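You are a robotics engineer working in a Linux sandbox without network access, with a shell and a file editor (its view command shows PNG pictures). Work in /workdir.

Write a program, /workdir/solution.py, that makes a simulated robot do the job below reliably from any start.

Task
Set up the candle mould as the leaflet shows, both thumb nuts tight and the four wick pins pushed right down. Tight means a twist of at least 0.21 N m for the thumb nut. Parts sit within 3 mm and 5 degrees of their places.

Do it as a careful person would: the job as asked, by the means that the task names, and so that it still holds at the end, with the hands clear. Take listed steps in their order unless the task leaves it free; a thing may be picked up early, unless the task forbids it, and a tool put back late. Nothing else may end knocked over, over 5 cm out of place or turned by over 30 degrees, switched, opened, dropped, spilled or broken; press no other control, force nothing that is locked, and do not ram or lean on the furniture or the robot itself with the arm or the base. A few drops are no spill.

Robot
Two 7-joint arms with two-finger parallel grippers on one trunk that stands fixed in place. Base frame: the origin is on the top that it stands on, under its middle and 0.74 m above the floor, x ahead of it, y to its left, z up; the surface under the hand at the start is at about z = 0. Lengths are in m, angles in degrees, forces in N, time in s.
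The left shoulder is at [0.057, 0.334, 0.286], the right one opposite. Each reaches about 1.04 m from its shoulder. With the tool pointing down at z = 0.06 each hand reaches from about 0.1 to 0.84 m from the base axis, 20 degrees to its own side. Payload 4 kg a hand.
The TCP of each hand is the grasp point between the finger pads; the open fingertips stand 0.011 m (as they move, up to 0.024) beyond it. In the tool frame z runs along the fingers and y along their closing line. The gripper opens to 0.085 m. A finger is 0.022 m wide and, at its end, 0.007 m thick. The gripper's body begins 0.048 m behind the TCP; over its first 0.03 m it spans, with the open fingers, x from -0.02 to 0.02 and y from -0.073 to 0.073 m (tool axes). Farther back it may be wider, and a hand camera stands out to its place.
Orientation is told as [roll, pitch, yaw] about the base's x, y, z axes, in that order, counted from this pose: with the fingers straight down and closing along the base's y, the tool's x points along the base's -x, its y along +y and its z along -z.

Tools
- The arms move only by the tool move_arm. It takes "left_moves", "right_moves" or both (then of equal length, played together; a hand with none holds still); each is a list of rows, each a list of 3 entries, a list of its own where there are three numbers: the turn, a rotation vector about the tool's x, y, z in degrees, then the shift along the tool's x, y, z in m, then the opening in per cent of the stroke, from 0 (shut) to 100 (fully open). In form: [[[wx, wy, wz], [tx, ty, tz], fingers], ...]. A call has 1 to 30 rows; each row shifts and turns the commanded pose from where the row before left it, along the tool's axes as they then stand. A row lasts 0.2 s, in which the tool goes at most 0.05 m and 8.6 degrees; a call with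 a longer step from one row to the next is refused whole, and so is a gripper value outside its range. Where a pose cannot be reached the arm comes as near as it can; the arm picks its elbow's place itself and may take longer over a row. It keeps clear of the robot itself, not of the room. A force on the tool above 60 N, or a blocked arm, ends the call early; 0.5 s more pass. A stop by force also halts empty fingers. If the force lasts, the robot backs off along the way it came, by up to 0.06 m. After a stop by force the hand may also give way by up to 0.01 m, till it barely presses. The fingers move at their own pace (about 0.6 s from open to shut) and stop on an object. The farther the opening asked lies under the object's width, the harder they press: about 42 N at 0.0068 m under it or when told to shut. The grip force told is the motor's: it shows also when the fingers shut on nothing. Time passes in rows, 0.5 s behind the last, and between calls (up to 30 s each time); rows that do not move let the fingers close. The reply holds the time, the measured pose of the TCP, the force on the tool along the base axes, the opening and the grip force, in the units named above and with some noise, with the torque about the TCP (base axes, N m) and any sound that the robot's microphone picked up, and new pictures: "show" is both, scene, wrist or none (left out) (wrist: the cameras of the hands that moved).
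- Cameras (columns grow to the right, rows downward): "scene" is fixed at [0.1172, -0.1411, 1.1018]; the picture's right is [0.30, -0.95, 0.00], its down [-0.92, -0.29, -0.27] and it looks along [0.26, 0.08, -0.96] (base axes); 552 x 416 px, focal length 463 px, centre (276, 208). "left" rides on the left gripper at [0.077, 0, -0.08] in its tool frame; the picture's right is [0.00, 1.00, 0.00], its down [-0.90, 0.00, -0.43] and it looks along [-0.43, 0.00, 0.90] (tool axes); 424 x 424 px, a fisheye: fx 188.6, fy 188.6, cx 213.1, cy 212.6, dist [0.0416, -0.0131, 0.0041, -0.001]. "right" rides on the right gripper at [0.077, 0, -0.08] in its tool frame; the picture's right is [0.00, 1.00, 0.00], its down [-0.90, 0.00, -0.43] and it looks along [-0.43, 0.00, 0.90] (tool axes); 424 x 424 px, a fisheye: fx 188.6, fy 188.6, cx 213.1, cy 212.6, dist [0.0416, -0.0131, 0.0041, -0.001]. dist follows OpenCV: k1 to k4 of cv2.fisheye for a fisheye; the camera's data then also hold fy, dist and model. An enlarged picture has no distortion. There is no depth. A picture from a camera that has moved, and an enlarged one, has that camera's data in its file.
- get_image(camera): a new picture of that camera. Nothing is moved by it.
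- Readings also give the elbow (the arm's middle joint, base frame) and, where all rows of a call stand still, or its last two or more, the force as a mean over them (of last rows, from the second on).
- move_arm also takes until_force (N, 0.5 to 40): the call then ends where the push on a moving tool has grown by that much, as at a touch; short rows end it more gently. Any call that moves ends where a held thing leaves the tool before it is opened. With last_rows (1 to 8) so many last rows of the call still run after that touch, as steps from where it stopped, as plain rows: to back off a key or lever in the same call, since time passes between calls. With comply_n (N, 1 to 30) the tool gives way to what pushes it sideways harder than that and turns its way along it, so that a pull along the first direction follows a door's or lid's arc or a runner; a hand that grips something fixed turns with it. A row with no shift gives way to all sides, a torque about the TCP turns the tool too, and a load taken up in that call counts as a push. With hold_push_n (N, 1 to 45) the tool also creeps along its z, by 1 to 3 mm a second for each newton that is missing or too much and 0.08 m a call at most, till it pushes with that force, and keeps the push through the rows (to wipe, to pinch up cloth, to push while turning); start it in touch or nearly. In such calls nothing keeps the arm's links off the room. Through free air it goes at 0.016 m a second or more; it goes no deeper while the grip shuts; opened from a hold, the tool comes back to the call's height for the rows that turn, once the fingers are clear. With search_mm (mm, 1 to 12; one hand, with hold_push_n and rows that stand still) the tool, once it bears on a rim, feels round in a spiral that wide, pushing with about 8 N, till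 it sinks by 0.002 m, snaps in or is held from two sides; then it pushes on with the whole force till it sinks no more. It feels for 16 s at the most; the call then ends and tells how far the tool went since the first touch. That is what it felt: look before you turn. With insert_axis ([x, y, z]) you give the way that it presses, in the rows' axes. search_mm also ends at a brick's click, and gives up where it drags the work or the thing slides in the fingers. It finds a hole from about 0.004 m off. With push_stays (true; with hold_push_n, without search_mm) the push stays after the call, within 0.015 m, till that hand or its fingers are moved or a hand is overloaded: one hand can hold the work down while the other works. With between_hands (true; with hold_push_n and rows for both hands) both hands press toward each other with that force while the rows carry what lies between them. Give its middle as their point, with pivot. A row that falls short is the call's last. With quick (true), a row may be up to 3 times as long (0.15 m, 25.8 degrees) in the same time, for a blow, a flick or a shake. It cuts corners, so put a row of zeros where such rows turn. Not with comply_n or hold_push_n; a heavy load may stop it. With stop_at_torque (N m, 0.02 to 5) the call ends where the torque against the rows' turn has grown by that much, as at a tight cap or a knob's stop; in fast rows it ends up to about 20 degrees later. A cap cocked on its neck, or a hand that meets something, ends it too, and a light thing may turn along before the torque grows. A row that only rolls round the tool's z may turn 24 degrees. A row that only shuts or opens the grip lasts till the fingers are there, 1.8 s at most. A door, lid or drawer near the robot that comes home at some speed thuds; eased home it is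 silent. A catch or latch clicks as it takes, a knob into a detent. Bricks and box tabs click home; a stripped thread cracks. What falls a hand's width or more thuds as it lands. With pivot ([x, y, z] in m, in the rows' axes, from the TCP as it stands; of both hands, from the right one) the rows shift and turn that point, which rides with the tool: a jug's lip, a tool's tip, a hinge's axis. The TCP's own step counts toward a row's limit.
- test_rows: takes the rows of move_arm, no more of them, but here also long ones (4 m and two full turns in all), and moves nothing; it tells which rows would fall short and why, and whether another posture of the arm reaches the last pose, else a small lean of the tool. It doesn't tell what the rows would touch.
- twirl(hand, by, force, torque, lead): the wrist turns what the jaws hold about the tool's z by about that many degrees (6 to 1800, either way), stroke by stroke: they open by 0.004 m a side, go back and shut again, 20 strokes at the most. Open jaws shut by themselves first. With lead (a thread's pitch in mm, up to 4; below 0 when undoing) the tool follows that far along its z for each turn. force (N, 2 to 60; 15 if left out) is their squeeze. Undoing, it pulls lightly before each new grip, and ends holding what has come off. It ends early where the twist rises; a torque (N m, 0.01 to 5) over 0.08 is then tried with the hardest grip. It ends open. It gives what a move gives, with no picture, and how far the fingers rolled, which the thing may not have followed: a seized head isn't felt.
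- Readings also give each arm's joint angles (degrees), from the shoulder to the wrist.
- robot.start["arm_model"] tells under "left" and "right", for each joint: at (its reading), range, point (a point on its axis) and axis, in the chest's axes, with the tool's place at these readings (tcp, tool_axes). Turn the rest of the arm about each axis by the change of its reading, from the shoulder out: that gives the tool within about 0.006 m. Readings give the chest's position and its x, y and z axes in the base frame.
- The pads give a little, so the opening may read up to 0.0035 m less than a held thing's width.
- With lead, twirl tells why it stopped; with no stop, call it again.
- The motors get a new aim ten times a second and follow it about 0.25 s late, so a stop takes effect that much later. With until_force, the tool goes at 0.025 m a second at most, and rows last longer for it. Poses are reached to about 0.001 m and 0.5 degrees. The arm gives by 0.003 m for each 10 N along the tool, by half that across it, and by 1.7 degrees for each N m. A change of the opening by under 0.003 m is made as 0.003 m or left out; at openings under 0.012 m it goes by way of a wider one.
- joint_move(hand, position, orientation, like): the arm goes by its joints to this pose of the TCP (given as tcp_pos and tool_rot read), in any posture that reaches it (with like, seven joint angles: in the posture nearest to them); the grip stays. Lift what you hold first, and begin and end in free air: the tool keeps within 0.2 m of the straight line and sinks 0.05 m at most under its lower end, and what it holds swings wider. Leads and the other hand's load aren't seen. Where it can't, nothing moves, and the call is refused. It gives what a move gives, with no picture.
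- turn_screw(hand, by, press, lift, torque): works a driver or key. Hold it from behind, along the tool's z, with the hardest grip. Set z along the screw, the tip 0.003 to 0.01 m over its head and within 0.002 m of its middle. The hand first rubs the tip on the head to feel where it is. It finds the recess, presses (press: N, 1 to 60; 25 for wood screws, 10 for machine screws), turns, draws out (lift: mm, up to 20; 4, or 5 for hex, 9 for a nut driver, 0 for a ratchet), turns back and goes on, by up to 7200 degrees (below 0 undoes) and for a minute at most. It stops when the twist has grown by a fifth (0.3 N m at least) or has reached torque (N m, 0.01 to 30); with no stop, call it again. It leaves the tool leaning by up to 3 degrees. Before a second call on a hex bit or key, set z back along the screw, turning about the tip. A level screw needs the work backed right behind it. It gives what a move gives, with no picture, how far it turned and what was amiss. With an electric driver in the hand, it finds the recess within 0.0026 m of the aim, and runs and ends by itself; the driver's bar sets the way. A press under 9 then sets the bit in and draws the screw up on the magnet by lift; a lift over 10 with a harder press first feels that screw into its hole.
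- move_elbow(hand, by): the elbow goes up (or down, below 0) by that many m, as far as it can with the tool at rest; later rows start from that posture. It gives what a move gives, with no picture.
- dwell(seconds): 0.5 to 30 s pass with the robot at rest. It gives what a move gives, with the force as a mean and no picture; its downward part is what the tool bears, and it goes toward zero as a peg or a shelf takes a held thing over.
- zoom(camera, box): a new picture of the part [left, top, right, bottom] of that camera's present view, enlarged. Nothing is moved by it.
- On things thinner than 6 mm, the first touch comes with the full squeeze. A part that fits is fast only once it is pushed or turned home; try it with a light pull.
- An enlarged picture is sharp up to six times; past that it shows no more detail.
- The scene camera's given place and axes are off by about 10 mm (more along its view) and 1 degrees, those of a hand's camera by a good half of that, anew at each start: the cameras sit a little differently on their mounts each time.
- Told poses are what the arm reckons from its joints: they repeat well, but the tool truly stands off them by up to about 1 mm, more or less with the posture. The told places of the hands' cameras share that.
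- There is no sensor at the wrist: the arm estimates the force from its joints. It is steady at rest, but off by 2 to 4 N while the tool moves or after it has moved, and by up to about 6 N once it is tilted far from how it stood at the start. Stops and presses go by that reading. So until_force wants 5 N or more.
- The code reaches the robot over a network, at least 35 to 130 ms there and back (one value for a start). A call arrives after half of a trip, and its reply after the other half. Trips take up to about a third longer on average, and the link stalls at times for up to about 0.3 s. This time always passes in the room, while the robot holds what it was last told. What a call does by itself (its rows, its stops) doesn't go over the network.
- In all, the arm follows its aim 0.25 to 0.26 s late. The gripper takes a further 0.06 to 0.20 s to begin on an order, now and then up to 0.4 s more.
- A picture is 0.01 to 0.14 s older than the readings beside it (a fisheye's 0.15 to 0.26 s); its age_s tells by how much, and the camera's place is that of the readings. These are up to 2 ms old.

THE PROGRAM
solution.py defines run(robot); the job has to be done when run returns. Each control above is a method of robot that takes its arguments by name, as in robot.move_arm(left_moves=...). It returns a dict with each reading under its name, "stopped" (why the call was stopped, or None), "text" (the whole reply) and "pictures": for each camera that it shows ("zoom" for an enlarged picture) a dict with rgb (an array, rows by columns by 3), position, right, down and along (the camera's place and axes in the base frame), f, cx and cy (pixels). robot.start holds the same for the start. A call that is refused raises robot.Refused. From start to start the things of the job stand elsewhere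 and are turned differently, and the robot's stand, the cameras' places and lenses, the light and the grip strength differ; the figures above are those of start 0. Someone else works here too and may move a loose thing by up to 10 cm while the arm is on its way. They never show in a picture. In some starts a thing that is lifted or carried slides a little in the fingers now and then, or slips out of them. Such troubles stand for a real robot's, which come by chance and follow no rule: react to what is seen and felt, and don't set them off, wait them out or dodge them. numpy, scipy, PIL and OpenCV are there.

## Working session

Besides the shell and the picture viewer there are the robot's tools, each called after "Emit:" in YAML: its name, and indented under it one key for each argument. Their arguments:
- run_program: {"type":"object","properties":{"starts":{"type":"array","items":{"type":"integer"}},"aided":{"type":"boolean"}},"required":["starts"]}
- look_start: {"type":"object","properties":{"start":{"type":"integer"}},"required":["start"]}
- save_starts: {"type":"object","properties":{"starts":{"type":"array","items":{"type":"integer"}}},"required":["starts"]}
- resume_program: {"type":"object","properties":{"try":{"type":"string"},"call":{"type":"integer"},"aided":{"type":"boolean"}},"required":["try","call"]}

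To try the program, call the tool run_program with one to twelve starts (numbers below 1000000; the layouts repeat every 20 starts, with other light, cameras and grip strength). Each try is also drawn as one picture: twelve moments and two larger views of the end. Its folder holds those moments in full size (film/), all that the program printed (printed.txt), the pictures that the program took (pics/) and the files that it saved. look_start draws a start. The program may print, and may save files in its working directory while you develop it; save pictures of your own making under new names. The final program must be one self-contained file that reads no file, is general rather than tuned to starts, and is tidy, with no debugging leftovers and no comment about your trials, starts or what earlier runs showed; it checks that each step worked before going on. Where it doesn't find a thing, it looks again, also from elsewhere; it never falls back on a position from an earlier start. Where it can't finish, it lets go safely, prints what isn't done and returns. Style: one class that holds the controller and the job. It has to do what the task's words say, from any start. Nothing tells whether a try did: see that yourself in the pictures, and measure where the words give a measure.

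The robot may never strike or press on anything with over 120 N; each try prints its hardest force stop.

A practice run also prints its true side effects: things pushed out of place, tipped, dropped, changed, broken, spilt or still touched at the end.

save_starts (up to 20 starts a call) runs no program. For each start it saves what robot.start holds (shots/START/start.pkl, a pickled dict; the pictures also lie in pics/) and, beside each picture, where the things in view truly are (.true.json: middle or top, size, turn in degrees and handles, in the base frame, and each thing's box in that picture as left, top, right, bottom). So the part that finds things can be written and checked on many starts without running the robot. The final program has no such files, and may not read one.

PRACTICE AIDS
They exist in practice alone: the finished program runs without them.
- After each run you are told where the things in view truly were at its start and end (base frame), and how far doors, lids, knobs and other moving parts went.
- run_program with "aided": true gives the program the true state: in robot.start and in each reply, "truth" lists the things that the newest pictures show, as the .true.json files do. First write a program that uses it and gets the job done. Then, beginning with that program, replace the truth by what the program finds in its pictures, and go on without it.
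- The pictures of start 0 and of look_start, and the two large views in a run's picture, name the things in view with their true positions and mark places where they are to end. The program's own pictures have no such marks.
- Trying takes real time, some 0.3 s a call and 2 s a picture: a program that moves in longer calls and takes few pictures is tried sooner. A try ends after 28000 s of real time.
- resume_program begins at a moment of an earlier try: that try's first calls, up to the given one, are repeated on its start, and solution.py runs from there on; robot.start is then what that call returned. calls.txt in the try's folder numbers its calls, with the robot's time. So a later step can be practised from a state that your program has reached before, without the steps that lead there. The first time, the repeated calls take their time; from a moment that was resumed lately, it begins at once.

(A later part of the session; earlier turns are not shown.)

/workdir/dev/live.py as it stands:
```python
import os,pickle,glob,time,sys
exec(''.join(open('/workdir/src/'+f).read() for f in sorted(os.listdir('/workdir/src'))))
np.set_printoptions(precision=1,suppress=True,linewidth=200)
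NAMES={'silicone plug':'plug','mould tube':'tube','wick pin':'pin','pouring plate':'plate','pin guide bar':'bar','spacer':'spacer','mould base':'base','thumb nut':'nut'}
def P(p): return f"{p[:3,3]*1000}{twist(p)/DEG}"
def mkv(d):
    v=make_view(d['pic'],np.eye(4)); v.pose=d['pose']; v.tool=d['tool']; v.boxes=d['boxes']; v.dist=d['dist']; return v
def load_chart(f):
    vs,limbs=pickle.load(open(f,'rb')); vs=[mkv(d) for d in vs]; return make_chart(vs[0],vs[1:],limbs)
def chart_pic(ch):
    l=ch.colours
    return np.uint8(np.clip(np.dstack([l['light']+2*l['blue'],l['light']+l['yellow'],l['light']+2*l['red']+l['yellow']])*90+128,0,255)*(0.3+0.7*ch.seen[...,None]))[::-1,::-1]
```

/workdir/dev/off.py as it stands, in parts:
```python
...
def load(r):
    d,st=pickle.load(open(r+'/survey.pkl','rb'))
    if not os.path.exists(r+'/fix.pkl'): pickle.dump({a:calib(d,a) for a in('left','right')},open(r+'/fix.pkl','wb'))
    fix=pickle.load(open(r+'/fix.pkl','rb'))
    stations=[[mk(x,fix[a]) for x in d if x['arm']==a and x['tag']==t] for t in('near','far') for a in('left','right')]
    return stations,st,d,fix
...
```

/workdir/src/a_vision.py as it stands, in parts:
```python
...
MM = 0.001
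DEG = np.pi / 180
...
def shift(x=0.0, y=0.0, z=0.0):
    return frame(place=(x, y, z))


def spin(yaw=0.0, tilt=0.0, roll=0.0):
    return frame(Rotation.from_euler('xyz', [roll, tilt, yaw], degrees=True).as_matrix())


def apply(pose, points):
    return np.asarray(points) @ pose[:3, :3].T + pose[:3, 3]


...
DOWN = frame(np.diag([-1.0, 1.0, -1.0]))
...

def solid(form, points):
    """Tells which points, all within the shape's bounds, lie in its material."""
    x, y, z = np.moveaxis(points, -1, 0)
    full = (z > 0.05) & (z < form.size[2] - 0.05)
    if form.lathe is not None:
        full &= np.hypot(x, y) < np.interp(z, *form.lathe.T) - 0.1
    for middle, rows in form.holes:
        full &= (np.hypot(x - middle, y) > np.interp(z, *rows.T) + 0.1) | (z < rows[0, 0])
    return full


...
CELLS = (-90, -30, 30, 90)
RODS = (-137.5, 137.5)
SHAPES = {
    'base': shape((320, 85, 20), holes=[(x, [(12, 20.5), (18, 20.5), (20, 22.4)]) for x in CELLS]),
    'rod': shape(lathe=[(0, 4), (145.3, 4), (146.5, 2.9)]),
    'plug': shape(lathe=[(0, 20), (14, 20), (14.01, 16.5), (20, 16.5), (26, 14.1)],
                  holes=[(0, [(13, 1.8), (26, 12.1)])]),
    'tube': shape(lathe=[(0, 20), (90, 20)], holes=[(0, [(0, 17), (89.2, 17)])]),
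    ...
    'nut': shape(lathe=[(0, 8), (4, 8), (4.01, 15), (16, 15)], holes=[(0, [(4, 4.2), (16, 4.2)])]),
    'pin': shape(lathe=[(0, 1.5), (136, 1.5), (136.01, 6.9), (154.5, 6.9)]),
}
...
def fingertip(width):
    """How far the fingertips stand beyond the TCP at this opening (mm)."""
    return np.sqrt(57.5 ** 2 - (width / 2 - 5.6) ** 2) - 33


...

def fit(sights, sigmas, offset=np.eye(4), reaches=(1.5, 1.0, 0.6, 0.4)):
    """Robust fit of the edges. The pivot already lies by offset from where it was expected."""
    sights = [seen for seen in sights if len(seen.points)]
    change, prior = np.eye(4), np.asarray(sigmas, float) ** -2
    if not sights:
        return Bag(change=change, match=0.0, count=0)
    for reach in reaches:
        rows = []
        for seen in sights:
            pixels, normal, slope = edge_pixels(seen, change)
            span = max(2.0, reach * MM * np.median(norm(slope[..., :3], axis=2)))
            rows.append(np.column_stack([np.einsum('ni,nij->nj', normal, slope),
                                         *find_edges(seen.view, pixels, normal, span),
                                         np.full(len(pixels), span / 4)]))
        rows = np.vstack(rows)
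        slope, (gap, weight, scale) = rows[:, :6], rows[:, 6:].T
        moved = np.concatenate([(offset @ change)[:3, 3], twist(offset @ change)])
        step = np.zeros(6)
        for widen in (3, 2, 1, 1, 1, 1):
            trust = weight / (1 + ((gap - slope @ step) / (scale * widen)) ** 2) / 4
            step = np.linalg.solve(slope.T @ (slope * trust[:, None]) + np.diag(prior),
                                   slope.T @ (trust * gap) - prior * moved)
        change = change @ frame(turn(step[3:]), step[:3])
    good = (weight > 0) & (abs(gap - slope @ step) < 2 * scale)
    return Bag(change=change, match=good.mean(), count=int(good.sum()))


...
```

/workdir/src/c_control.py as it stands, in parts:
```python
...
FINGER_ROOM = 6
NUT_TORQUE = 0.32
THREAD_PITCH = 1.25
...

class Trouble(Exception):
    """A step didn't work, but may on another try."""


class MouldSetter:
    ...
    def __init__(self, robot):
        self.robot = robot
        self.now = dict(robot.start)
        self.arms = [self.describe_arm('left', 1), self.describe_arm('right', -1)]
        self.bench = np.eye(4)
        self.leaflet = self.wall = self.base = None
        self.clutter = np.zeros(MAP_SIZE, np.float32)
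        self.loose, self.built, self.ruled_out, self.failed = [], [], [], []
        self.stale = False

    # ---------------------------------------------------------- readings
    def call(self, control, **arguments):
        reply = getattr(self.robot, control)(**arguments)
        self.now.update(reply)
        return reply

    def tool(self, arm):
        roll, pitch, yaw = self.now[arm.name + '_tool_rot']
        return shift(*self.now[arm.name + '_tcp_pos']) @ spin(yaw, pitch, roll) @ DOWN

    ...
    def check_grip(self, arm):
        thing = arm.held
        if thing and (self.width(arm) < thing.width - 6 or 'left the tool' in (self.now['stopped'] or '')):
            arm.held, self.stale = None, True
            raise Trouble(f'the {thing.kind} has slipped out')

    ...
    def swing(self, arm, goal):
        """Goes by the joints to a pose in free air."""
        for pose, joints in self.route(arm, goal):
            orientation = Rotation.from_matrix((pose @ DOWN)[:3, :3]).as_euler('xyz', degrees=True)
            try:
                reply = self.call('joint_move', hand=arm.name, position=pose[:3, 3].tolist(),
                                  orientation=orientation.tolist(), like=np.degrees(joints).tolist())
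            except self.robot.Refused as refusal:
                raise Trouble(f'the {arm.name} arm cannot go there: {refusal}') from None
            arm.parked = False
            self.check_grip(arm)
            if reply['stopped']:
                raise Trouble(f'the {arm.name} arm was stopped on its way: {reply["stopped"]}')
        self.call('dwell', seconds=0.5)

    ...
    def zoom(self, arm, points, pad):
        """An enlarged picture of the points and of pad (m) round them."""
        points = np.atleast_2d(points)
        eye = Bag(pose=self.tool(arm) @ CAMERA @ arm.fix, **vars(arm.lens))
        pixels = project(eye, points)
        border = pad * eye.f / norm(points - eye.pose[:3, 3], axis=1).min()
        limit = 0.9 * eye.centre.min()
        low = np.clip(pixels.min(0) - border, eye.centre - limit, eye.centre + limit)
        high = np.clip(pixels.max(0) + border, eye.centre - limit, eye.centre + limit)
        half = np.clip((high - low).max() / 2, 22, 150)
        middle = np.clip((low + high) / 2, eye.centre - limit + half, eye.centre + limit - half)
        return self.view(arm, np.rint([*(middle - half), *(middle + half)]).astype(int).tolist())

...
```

```bash
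cd /workdir && grep -n -B6 -A2 "left the tool" runs/*/log.txt | grep -v "^--" | cut -c1-250 | grep -v 016_start106 | grep -v 016_start110 | head -40; grep -n "DROPPED" runs/016_start1{06,10}/log.txt | cut -c1-100; ls runs/016_start118/*.pkl | grep "/f0" | tail -12; grep -n "   H " runs/016_start118/log.txt | cut -c1-200
```

```text
runs/013_start100/log.txt-129-    fit locate #166 [ 1.4  0.1 -1. ][ 0. -0. -0.] m0.66 n225
runs/013_start100/log.txt-130-      #167 t314 move_ r until=9 [196.3 175.   37.4] [  0.1   0.2 -40.9] F[-0.9  0.1  2. ] w45.5 g0 
runs/013_start100/log.txt-131-      #168 t316 move_ r  [196.3 175.1  37.6] [  0.2   0.2 -40.9] F[-1.2  0.3  1.8] w32.0 g36 
runs/013_start100/log.txt-132-      #169 t317 move_ r  [195.9 175.1  57.7] [  0.2   0.2 -40.9] F[-0.1  1.8  0.6] w32.0 g36 
runs/013_start100/log.txt-133-      #170 t319 move_ r  [196.  175.3 239. ] [  0.1   0.2 -40.9] F[-1.6 -3.3 -1.2] w32.0 g36 
runs/013_start100/log.txt-134-  fetch 25s True
runs/013_start100/log.txt:135:      #171 t321 joint r  [293.3 126.2 238.6] [  0.2   0.  -45.4] F[-1.6 -0.5  2.4] w0.0 g28 stopped (right hand): the held thing left the tool; the commanded pose is now the measured one heard: thud
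runs/013_start100/log.txt:136:!! aim: Trouble the right arm was stopped on its way: stopped (right hand): the held thing left the tool; the commanded pose is now the measured one
runs/013_start100/log.txt:137:!! install: Trouble the right arm was stopped on its way: stopped (right hand): the held thing left the tool; the commanded pose is now the measured one
runs/016_start106/log.txt:39:DROPPED plug [469.2 348.9 239.2]
runs/016_start106/log.txt:55:DROPPED tube [388.1 264.2 285. ]
runs/016_start106/log.txt:70:DROPPED spacer [ 234.8 -138.4  228.6]
runs/016_start106/log.txt:85:DROPPED nut [307.9 -46.7 229.7]
runs/016_start106/log.txt:116:DROPPED tube [315.4 269.1 285.7]
runs/016_start106/log.txt:131:DROPPED spacer [ 211.  -209.5  230.6]
runs/016_start106/log.txt:146:DROPPED nut [302.4  33.6 228.4]
runs/016_start110/log.txt:36:DROPPED plug [329.9 177.1 238.9]
runs/016_start110/log.txt:51:DROPPED tube [276.9 157.6 284.5]
runs/016_start110/log.txt:66:DROPPED spacer [216.9  18.6 228.7]
runs/016_start110/log.txt:81:DROPPED nut [ 293.8 -123.3  228.9]
runs/016_start110/log.txt:102:DROPPED plug [284.5   0.3 238.4]
runs/016_start110/log.txt:118:DROPPED tube [295.4 258.2 285.1]
runs/016_start110/log.txt:134:DROPPED spacer [ 473.5 -173.8  228.9]
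runs/016_start110/log.txt:149:DROPPED nut [297.5 -69.1 228. ]
runs/016_start110/log.txt:170:DROPPED plug [418.1 321.3 238.8]
runs/016_start118/f0405.pkl
runs/016_start118/f0441.pkl
runs/016_start118/f0463.pkl
runs/016_start118/f0514.pkl
runs/016_start118/f0562.pkl
runs/016_start118/f0610.pkl
runs/016_start118/f0658.pkl
runs/016_start118/f0706.pkl
runs/016_start118/f0754.pkl
runs/016_start118/f0857.pkl
runs/016_start118/f0905.pkl
runs/016_start118/f0953.pkl
368:   H [-0.1 -0.6 10.3] T [-0.11, -0.13, 0.02] j7 1.3
371:   H [ 1.5 -0.4  6. ] T [-0.16, -0.17, 0.12] j7 -35.8
373:   H [ 1.8 -1.1  5.9] T [-0.39, 0.07, 0.03] j7 -72.6
375:   H [ 1.6 -1.4  5.7] T [-0.54, 0.17, -0.01] j7 -109.1
377:   H [ 0.7 -2.7  4.4] T [0.18, -0.09, -0.13] j7 -95.7
380:   H [ 0.6 -2.8  3.3] T [-0.01, -0.19, 0.01] j7 -94.6
382:   H [-1.  -0.5  1.4] T [0.05, 0.1, 0.11] j7 -175.0
384:   H [ 0.9 -3.1  1.1] T [0.15, 0.02, 0.0] j7 -82.1
386:   H [ 0.6 -2.6  1.2] T [0.11, -0.02, 0.02] j7 -92.5
410:   H [-0.9 -1.3  6.3] T [0.04, -0.25, 0.04] j7 0.7
413:   H [-2.9 -2.7  5.7] T [0.01, -0.14, 0.02] j7 -165.0
416:   H [-2.4 -2.3  3.3] T [0.14, -0.35, 0.03] j7 -166.9
418:   H [-2.4 -3.1  0.8] T [0.12, -0.1, 0.06] j7 -158.2
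420:   H [ 0.5 -0.8 -0.1] T [0.23, -0.17, 0.04] j7 -12.7
422:   H [ 1.1 -1.3 -0.3] T [-0.06, -0.37, -0.11] j7 -21.9
```

```bash
cd /workdir && grep -n "slipped\|left the tool\|thud" runs/01[2-5]*/log.txt runs/016_start11[18]/log.txt | cut -c1-230; sed -n 360,390p runs/016_start118/log.txt | cut -c1-420; python - <<'E'
exec(open('dev/live.py').read())
ims=[]
for n in ('0463','0562','0610','0658'):
    vs,parts,pivot,pose=pickle.load(open(f'runs/016_start118/f{n}.pkl','rb'))
    im=cv2.imread(f'runs/016_start118/f{n}.jpg'); raw=((vs[0]['pic']['rgb'][:,:,::-1]/255.)**.7*255).astype(np.uint8)
    print(raw.shape,vs[0]['pic']['f'])
    ims.append(np.vstack([raw,im]))
cv2.imwrite('v/a.png',np.hstack(ims))
E
```

```text
runs/013_start100/log.txt:135:      #171 t321 joint r  [293.3 126.2 238.6] [  0.2   0.  -45.4] F[-1.6 -0.5  2.4] w0.0 g28 stopped (right hand): the held thing left the tool; the commanded pose is now the measured one heard: thud
runs/013_start100/log.txt:136:!! aim: Trouble the right arm was stopped on its way: stopped (right hand): the held thing left the tool; the commanded pose is now the measured one
runs/013_start100/log.txt:137:!! install: Trouble the right arm was stopped on its way: stopped (right hand): the held thing left the tool; the commanded pose is now the measured one
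  fetch 25s True
      #402 t708 joint r  [358.9 -80.7 228.7] [   0.     0.  -138.3] F[-1.4 -1.2 -2.2] w29.2 g44 
    fit look_in_hand #404 [-1.2  0.8  1.2][-0.2 -1.  -0. ] m0.83 n116
    fit locate_base #405 [ 0.1  0.4 -0.2][ 0.  -0.   0.1] m0.69 n732
      #407 t713 move_ r until=9 [359.4 -79.1 203.7] [  -0.1    1.3 -138.4] F[-0.2 -0.7  0.6] w29.2 g44 
      #408 t714 move_ r until=9 [359.6 -78.9 198.8] [  -0.5    1.  -138.4] F[-0.9  1.4  0.3] w29.2 g44 
      #409 t715 move_ r until=7 [359.1 -78.5 193.5] [  -0.2    0.8 -137.9] F[-0.4  0.3 -2.3] w29.2 g44 stopped in row 5 (right hand): the force on the tool changed by as much as was asked; the commanded pose now lies on the row's lin
  lower 16s [-0.1 -0.6 10.3][ 0.  -0.2  0.3]
   H [-0.1 -0.6 10.3] T [-0.11, -0.13, 0.02] j7 1.3
    fit look_in_hand #410 [ 0.2 -0.  -0.1][ 0.1 -0.8  0. ] m0.90 n123
      #411 t718 move_ r hold_=4 [359.1 -80.5 189.1] [  -0.4    0.5 -178.2] F[-4.  -5.9  2.9] w29.2 g44 
   H [ 1.5 -0.4  6. ] T [-0.16, -0.17, 0.12] j7 -35.8
      #412 t720 move_ r hold_=4 [358.7 -81.3 189. ] [ -0.3   0.2 141.7] F[-3.8 -6.5  4.3] w29.2 g44 
   H [ 1.8 -1.1  5.9] T [-0.39, 0.07, 0.03] j7 -72.6
      #413 t722 move_ r hold_=4 [358.  -82.1 188.8] [ -0.2  -0.2 101.5] F[-2.6 -5.5  2.6] w29.2 g43 
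   H [ 1.6 -1.4  5.7] T [-0.54, 0.17, -0.01] j7 -109.1
      #414 t755 twirl r by=360 force=20 torqu=0.32 lead=1.25 [357.2 -80.7 187.5] [ -1.5  -0.4 101.5] F[-1.4 -1.7 -1.2] w44.3 g0  fingers rolled: 360.0 strokes: 4
   H [ 0.7 -2.7  4.4] T [0.18, -0.09, -0.13] j7 -95.7
['stopped', 'text', 'time_s', 'chest position', 'chest axes', 'fingers rolled', 'strokes', 'truth', 'pictures']
      #416 t817 twirl r by=720 force=20 torqu=0.32 lead=1.25 [357.3 -80.6 186.4] [ -1.3  -0.5 101.7] F[-1.  -1.  -1.2] w44.3 g0  fingers rolled: 720.0 strokes: 6
   H [ 0.6 -2.8  3.3] T [-0.01, -0.19, 0.01] j7 -94.6
      #418 t882 twirl r by=1800 force=20 torqu=0.32 lead=1.25 [357.  -80.3 184.4] [ 0.6 -1.2 -7.9] F[ 0.5 -0.1  0.1] w44.1 g0  fingers rolled: 830.0 strokes: 6
   H [-1.  -0.5  1.4] T [0.05, 0.1, 0.11] j7 -175.0
      #420 t923 twirl r by=1800 force=20 torqu=0.32 lead=1.25 [357.1 -79.9 184.2] [ -1.3   0.5 116. ] F[ 0.1 -1.4 -1.3] w44.1 g0 the twist at the wrist rose to the torque asked for fingers rolled: 271.0 strokes: 4
   H [ 0.9 -3.1  1.1] T [0.15, 0.02, 0.0] j7 -82.1
      #422 t935 twirl r by=720 force=20 torqu=0.32 lead=1.25 [357.3 -80.3 184.3] [ -1.5   0.6 104.6] F[-0.8 -0.9 -0.9] w44.7 g0 the twist at the wrist rose to the torque asked for fingers rolled: 3.0 strokes: 2
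   H [ 0.6 -2.6  1.2] T [0.11, -0.02, 0.02] j7 -92.5
      #424 t936 move_ r  [357.3 -80.3 184.3] [ -1.5   0.6 104.6] F[-0.8 -1.  -0.9] w44.7 g0 
      #425 t937 move_ r  [357.  -80.2 204.7] [ -1.5   0.5 104.5] F[-0.4  0.3 -1.8] w44.7 g0 
      #426 t938 move_ r  [357.2 -80.4 225.3] [ -1.5   0.5 104.6] F[-1.4 -0.3 -1. ] w44.7 g0 
  install 1281s =========== nut -137.5 done at call 426, t 938, real 2397
(424, 424, 3) 1547.3
(424, 424, 3) 1581.7
(424, 424, 3) 1581.7
(424, 424, 3) 1577.8
```

View /workdir/v/a.png

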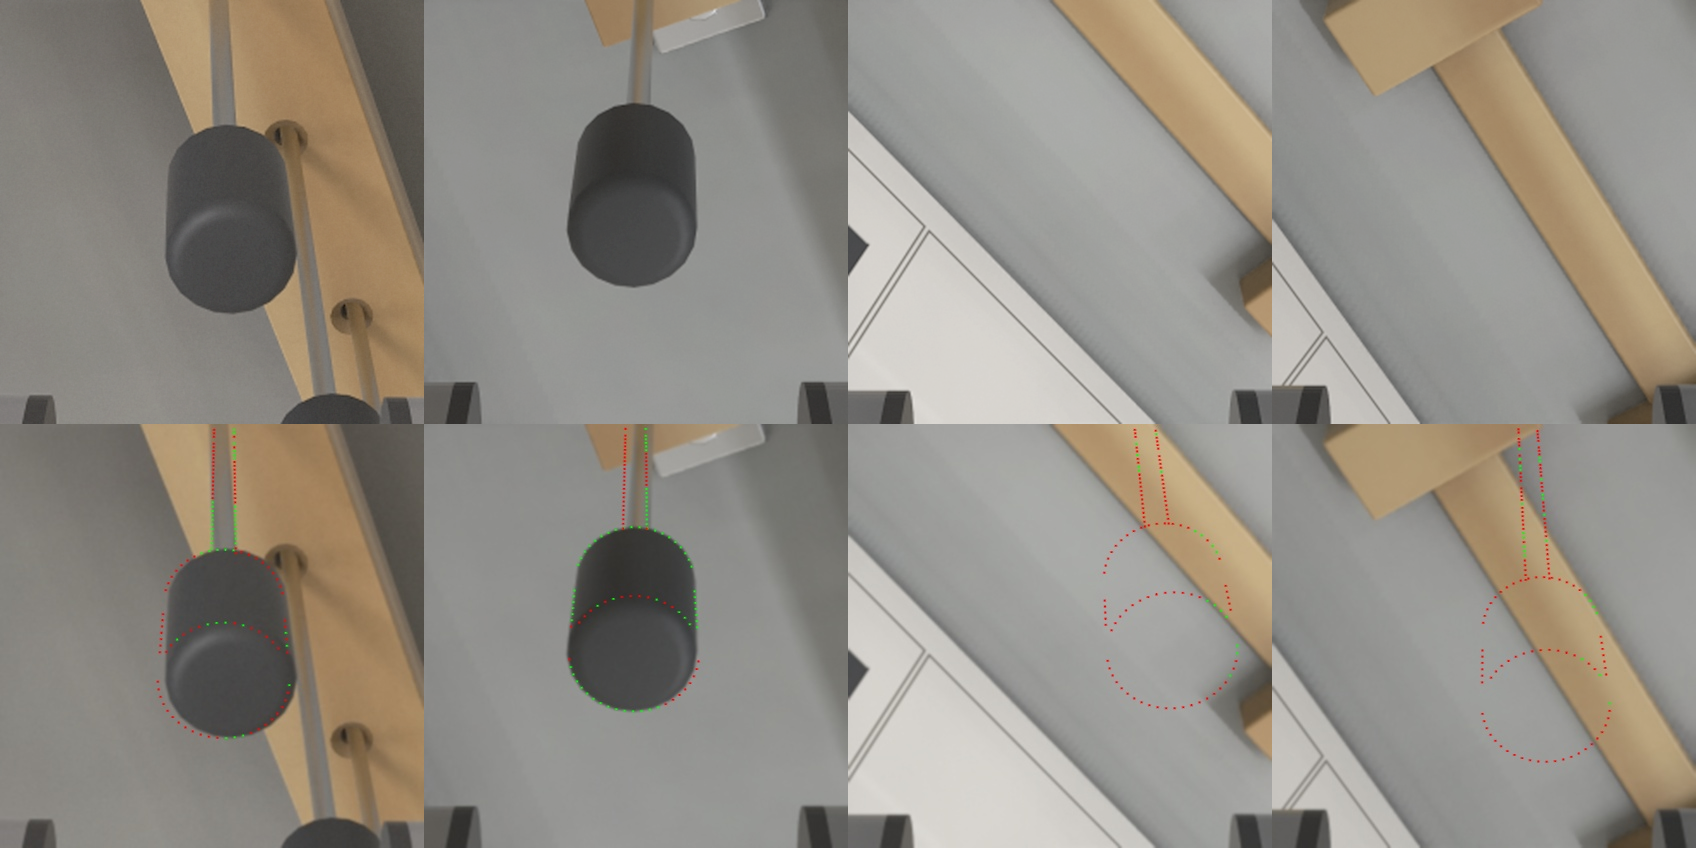

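```bash
cd /workdir && cp -r src /tmp/src_v1 && python - <<'E'
import re
def sub(f,a,b,n=1):
    s=open(f).read(); assert s.count(a)>=1,(f,a); open(f,'w').write(s.replace(a,b) if n==0 else s.replace(a,b,n))
A='src/a_vision.py'
sub(A,"(136.01, 6.9), (154.5, 6.9)]","(136.01, 6.8), (154.5, 6.8)]")
sub(A,"good = (weight > 0) & (abs(gap - slope @ step) < 2 * scale)","good = (weight > 0) & (abs(gap - slope @ step) < 2 * scale)")
sub(A,"""            span = max(2.0, reach * MM * np.median(norm(slope[..., :3], axis=2)))
""","""            span = max(2.0, reach * MM * np.median(norm(slope[..., :3], axis=2)))
""")
sub(A,"reaches=(1.5, 1.0, 0.6, 0.4)):","reaches=(1.5, 1.0, 0.6, 0.6)):")
C='src/c_control.py'
s=open(C).read()
i=s.index('NUT_TORQUE'); j=s.index('class Trouble')
s=s[:i]+'''NUT_TORQUE = 0.4
THREAD_PITCH = 1.25
PIN_PUSH = 45
STILL = np.zeros((2, 3))

# The parts in the leaflet's order, all in mm: their places along the mould, the height of their feet
# there, how far above that they first meet the mould, by how much they may miss it there and still
# slide in, and the aim's likely errors (along, across and in degrees).
SEATS = {
    'plug': Bag(places=CELLS, height=12, entry=8, play=2.5, scatter=(1.5, 1.5, 0)),
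    'tube': Bag(places=CELLS, height=26, entry=12, play=3, scatter=(1.8, 1.5, 0)),
    'plate': Bag(places=(0,), height=111, entry=55.5, play=1.5, scatter=(0.9, 0.9, 0.2)),
    'spacer': Bag(places=RODS, height=124, entry=42.5, play=1.8, scatter=(1.2, 1.2, 0)),
    'bar': Bag(places=(0,), height=144, entry=22.5, play=1.5, scatter=(0.9, 0.9, 0.2)),
    'nut': Bag(places=RODS, height=154, entry=12.5, play=1.5, scatter=(1.2, 1.2, 0)),
    'pin': Bag(places=CELLS, height=18, entry=136, play=3.2, scatter=(3, 1.2, 0)),
}
STEPS = [(kind, place) for kind, seat in SEATS.items() for place in seat.places]
LONG = ('plate', 'bar')
REVERSIBLE = ('tube', 'spacer')


def seat_pose(kind, place):
    return shift(place * MM, 0, SEATS[kind].height * MM)


def mouths(kind):
    """The points of a part that have to find their way on to or into the mould."""
    return np.outer(RODS if kind in LONG else (0,), (MM, 0, 0))


def grip(width, tips, tilts=(0,), rolls=(0,), aside=0, seats=True, flipped=False):
    """A way to hold a part: its width there, the fingertips' height over its foot (or, if flipped, under
    its top), the hand's possible tilts along and across the pads, how far toward the pads' lower corner
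    the part's axis lies, and whether the part can be seated when held so."""
    return Bag(width=width, tips=tips, tilts=tilts, rolls=rolls, aside=aside, seats=seats, flipped=flipped)


def grasp_pose(kind, hold, tilt):
    """The tool's pose in the frame of the part that it holds."""
    start = upside_down(kind) if hold.flipped else np.eye(4)
    height = hold.tips + (11 - hold.aside) * abs(np.sin(tilt * DEG))
    return (start @ shift(z=height * MM) @ spin(0, tilt) @ DOWN
            @ shift(np.sign(tilt) * hold.aside * MM, 0, -fingertip(hold.width) * MM))


GRIPS = {
    'plug': [grip(33, 15), grip(40, 3, seats=False), grip(40, 3, (15, 30, 45, 60), aside=6, seats=False),
             grip(40, 9, (30, 45, 60), aside=6, seats=False, flipped=True)],
    'tube': [grip(40, 62, (0, 15, 30)), grip(40, 55, (45, 60, 75), aside=6)],
    'plate': [grip(54, 2.5, (0, 10, 20, 30), (0, 6))],
    'spacer': [grip(20, 4, (0, 15)), grip(20, 3, (30, 45, 60), aside=3)],
    'bar': [grip(20, 1, (0, 10, 20), (0, 7, 14, 21))],
    'nut': [grip(30, 5), grip(30, 2, (15, 30, 45, 60), aside=6, seats=False),
            grip(30, 2, (30, 45, 60), aside=6, seats=False, flipped=True)],
    'pin': [grip(14, 138, (0, 15)), grip(14, 135, (60, 75), aside=3)],
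}


'''+s[j:]
open(C,'w').write(s)
sub(A,'''def solid(form, points):''','''def upside_down(kind):
    """The move that puts a part's top where its foot was."""
    return shift(z=SHAPES[kind].size[2] * MM) @ spin(0, 180)


def solid(form, points):''')
sub(C,'''        reply = getattr(self.robot, control)(**arguments)
''','''        try:
            reply = getattr(self.robot, control)(**arguments)
        except self.robot.Refused as refusal:
            raise Trouble(f'{control} was refused: {refusal}') from None
''')
sub(C,'''            try:
                reply = self.call('joint_move', hand=arm.name, position=pose[:3, 3].tolist(),
                                  orientation=orientation.tolist(), like=np.degrees(joints).tolist())
            except self.robot.Refused as refusal:
                raise Trouble(f'the {arm.name} arm cannot go there: {refusal}') from None
''','''            reply = self.call('joint_move', hand=arm.name, position=pose[:3, 3].tolist(),
                              orientation=orientation.tolist(), like=np.degrees(joints).tolist())
''')
sub(C,"max() / 2, 22, 150)","max() / 2, 30, 150)")
sub(C,"            arm.held, self.stale = None, True\n","            arm.held, self.lost_at = None, self.tool(arm)\n")
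sub(C,"        self.stale = False\n","        self.lost_at = None\n")
E
python - <<'E'
import os
os.chdir('/workdir')
exec(open('src/a_vision.py').read()); exec(open('src/b1_map.py').read()); exec(open('src/b2_survey.py').read()); exec(open('src/c_control.py').read())
np.set_printoptions(precision=1,suppress=True)
for t in (45,-45):
    g=grasp_pose('plug',grip(40,3,aside=6),t)
    print(t,apply(g,np.array([(-11,0,fingertip(40)),(0,0,fingertip(40)),(11,0,fingertip(40)),(0,0,-50)])*MM)/MM)
E
```

```text
45 [[  3.5   0.    3. ]
 [ -4.2   0.   10.8]
 [-12.    0.   18.6]
 [ 47.1   0.   62.2]]
-45 [[ 12.    0.   18.6]
 [  4.2   0.   10.8]
 [ -3.5   0.    3. ]
 [-47.1   0.   62.2]]
```

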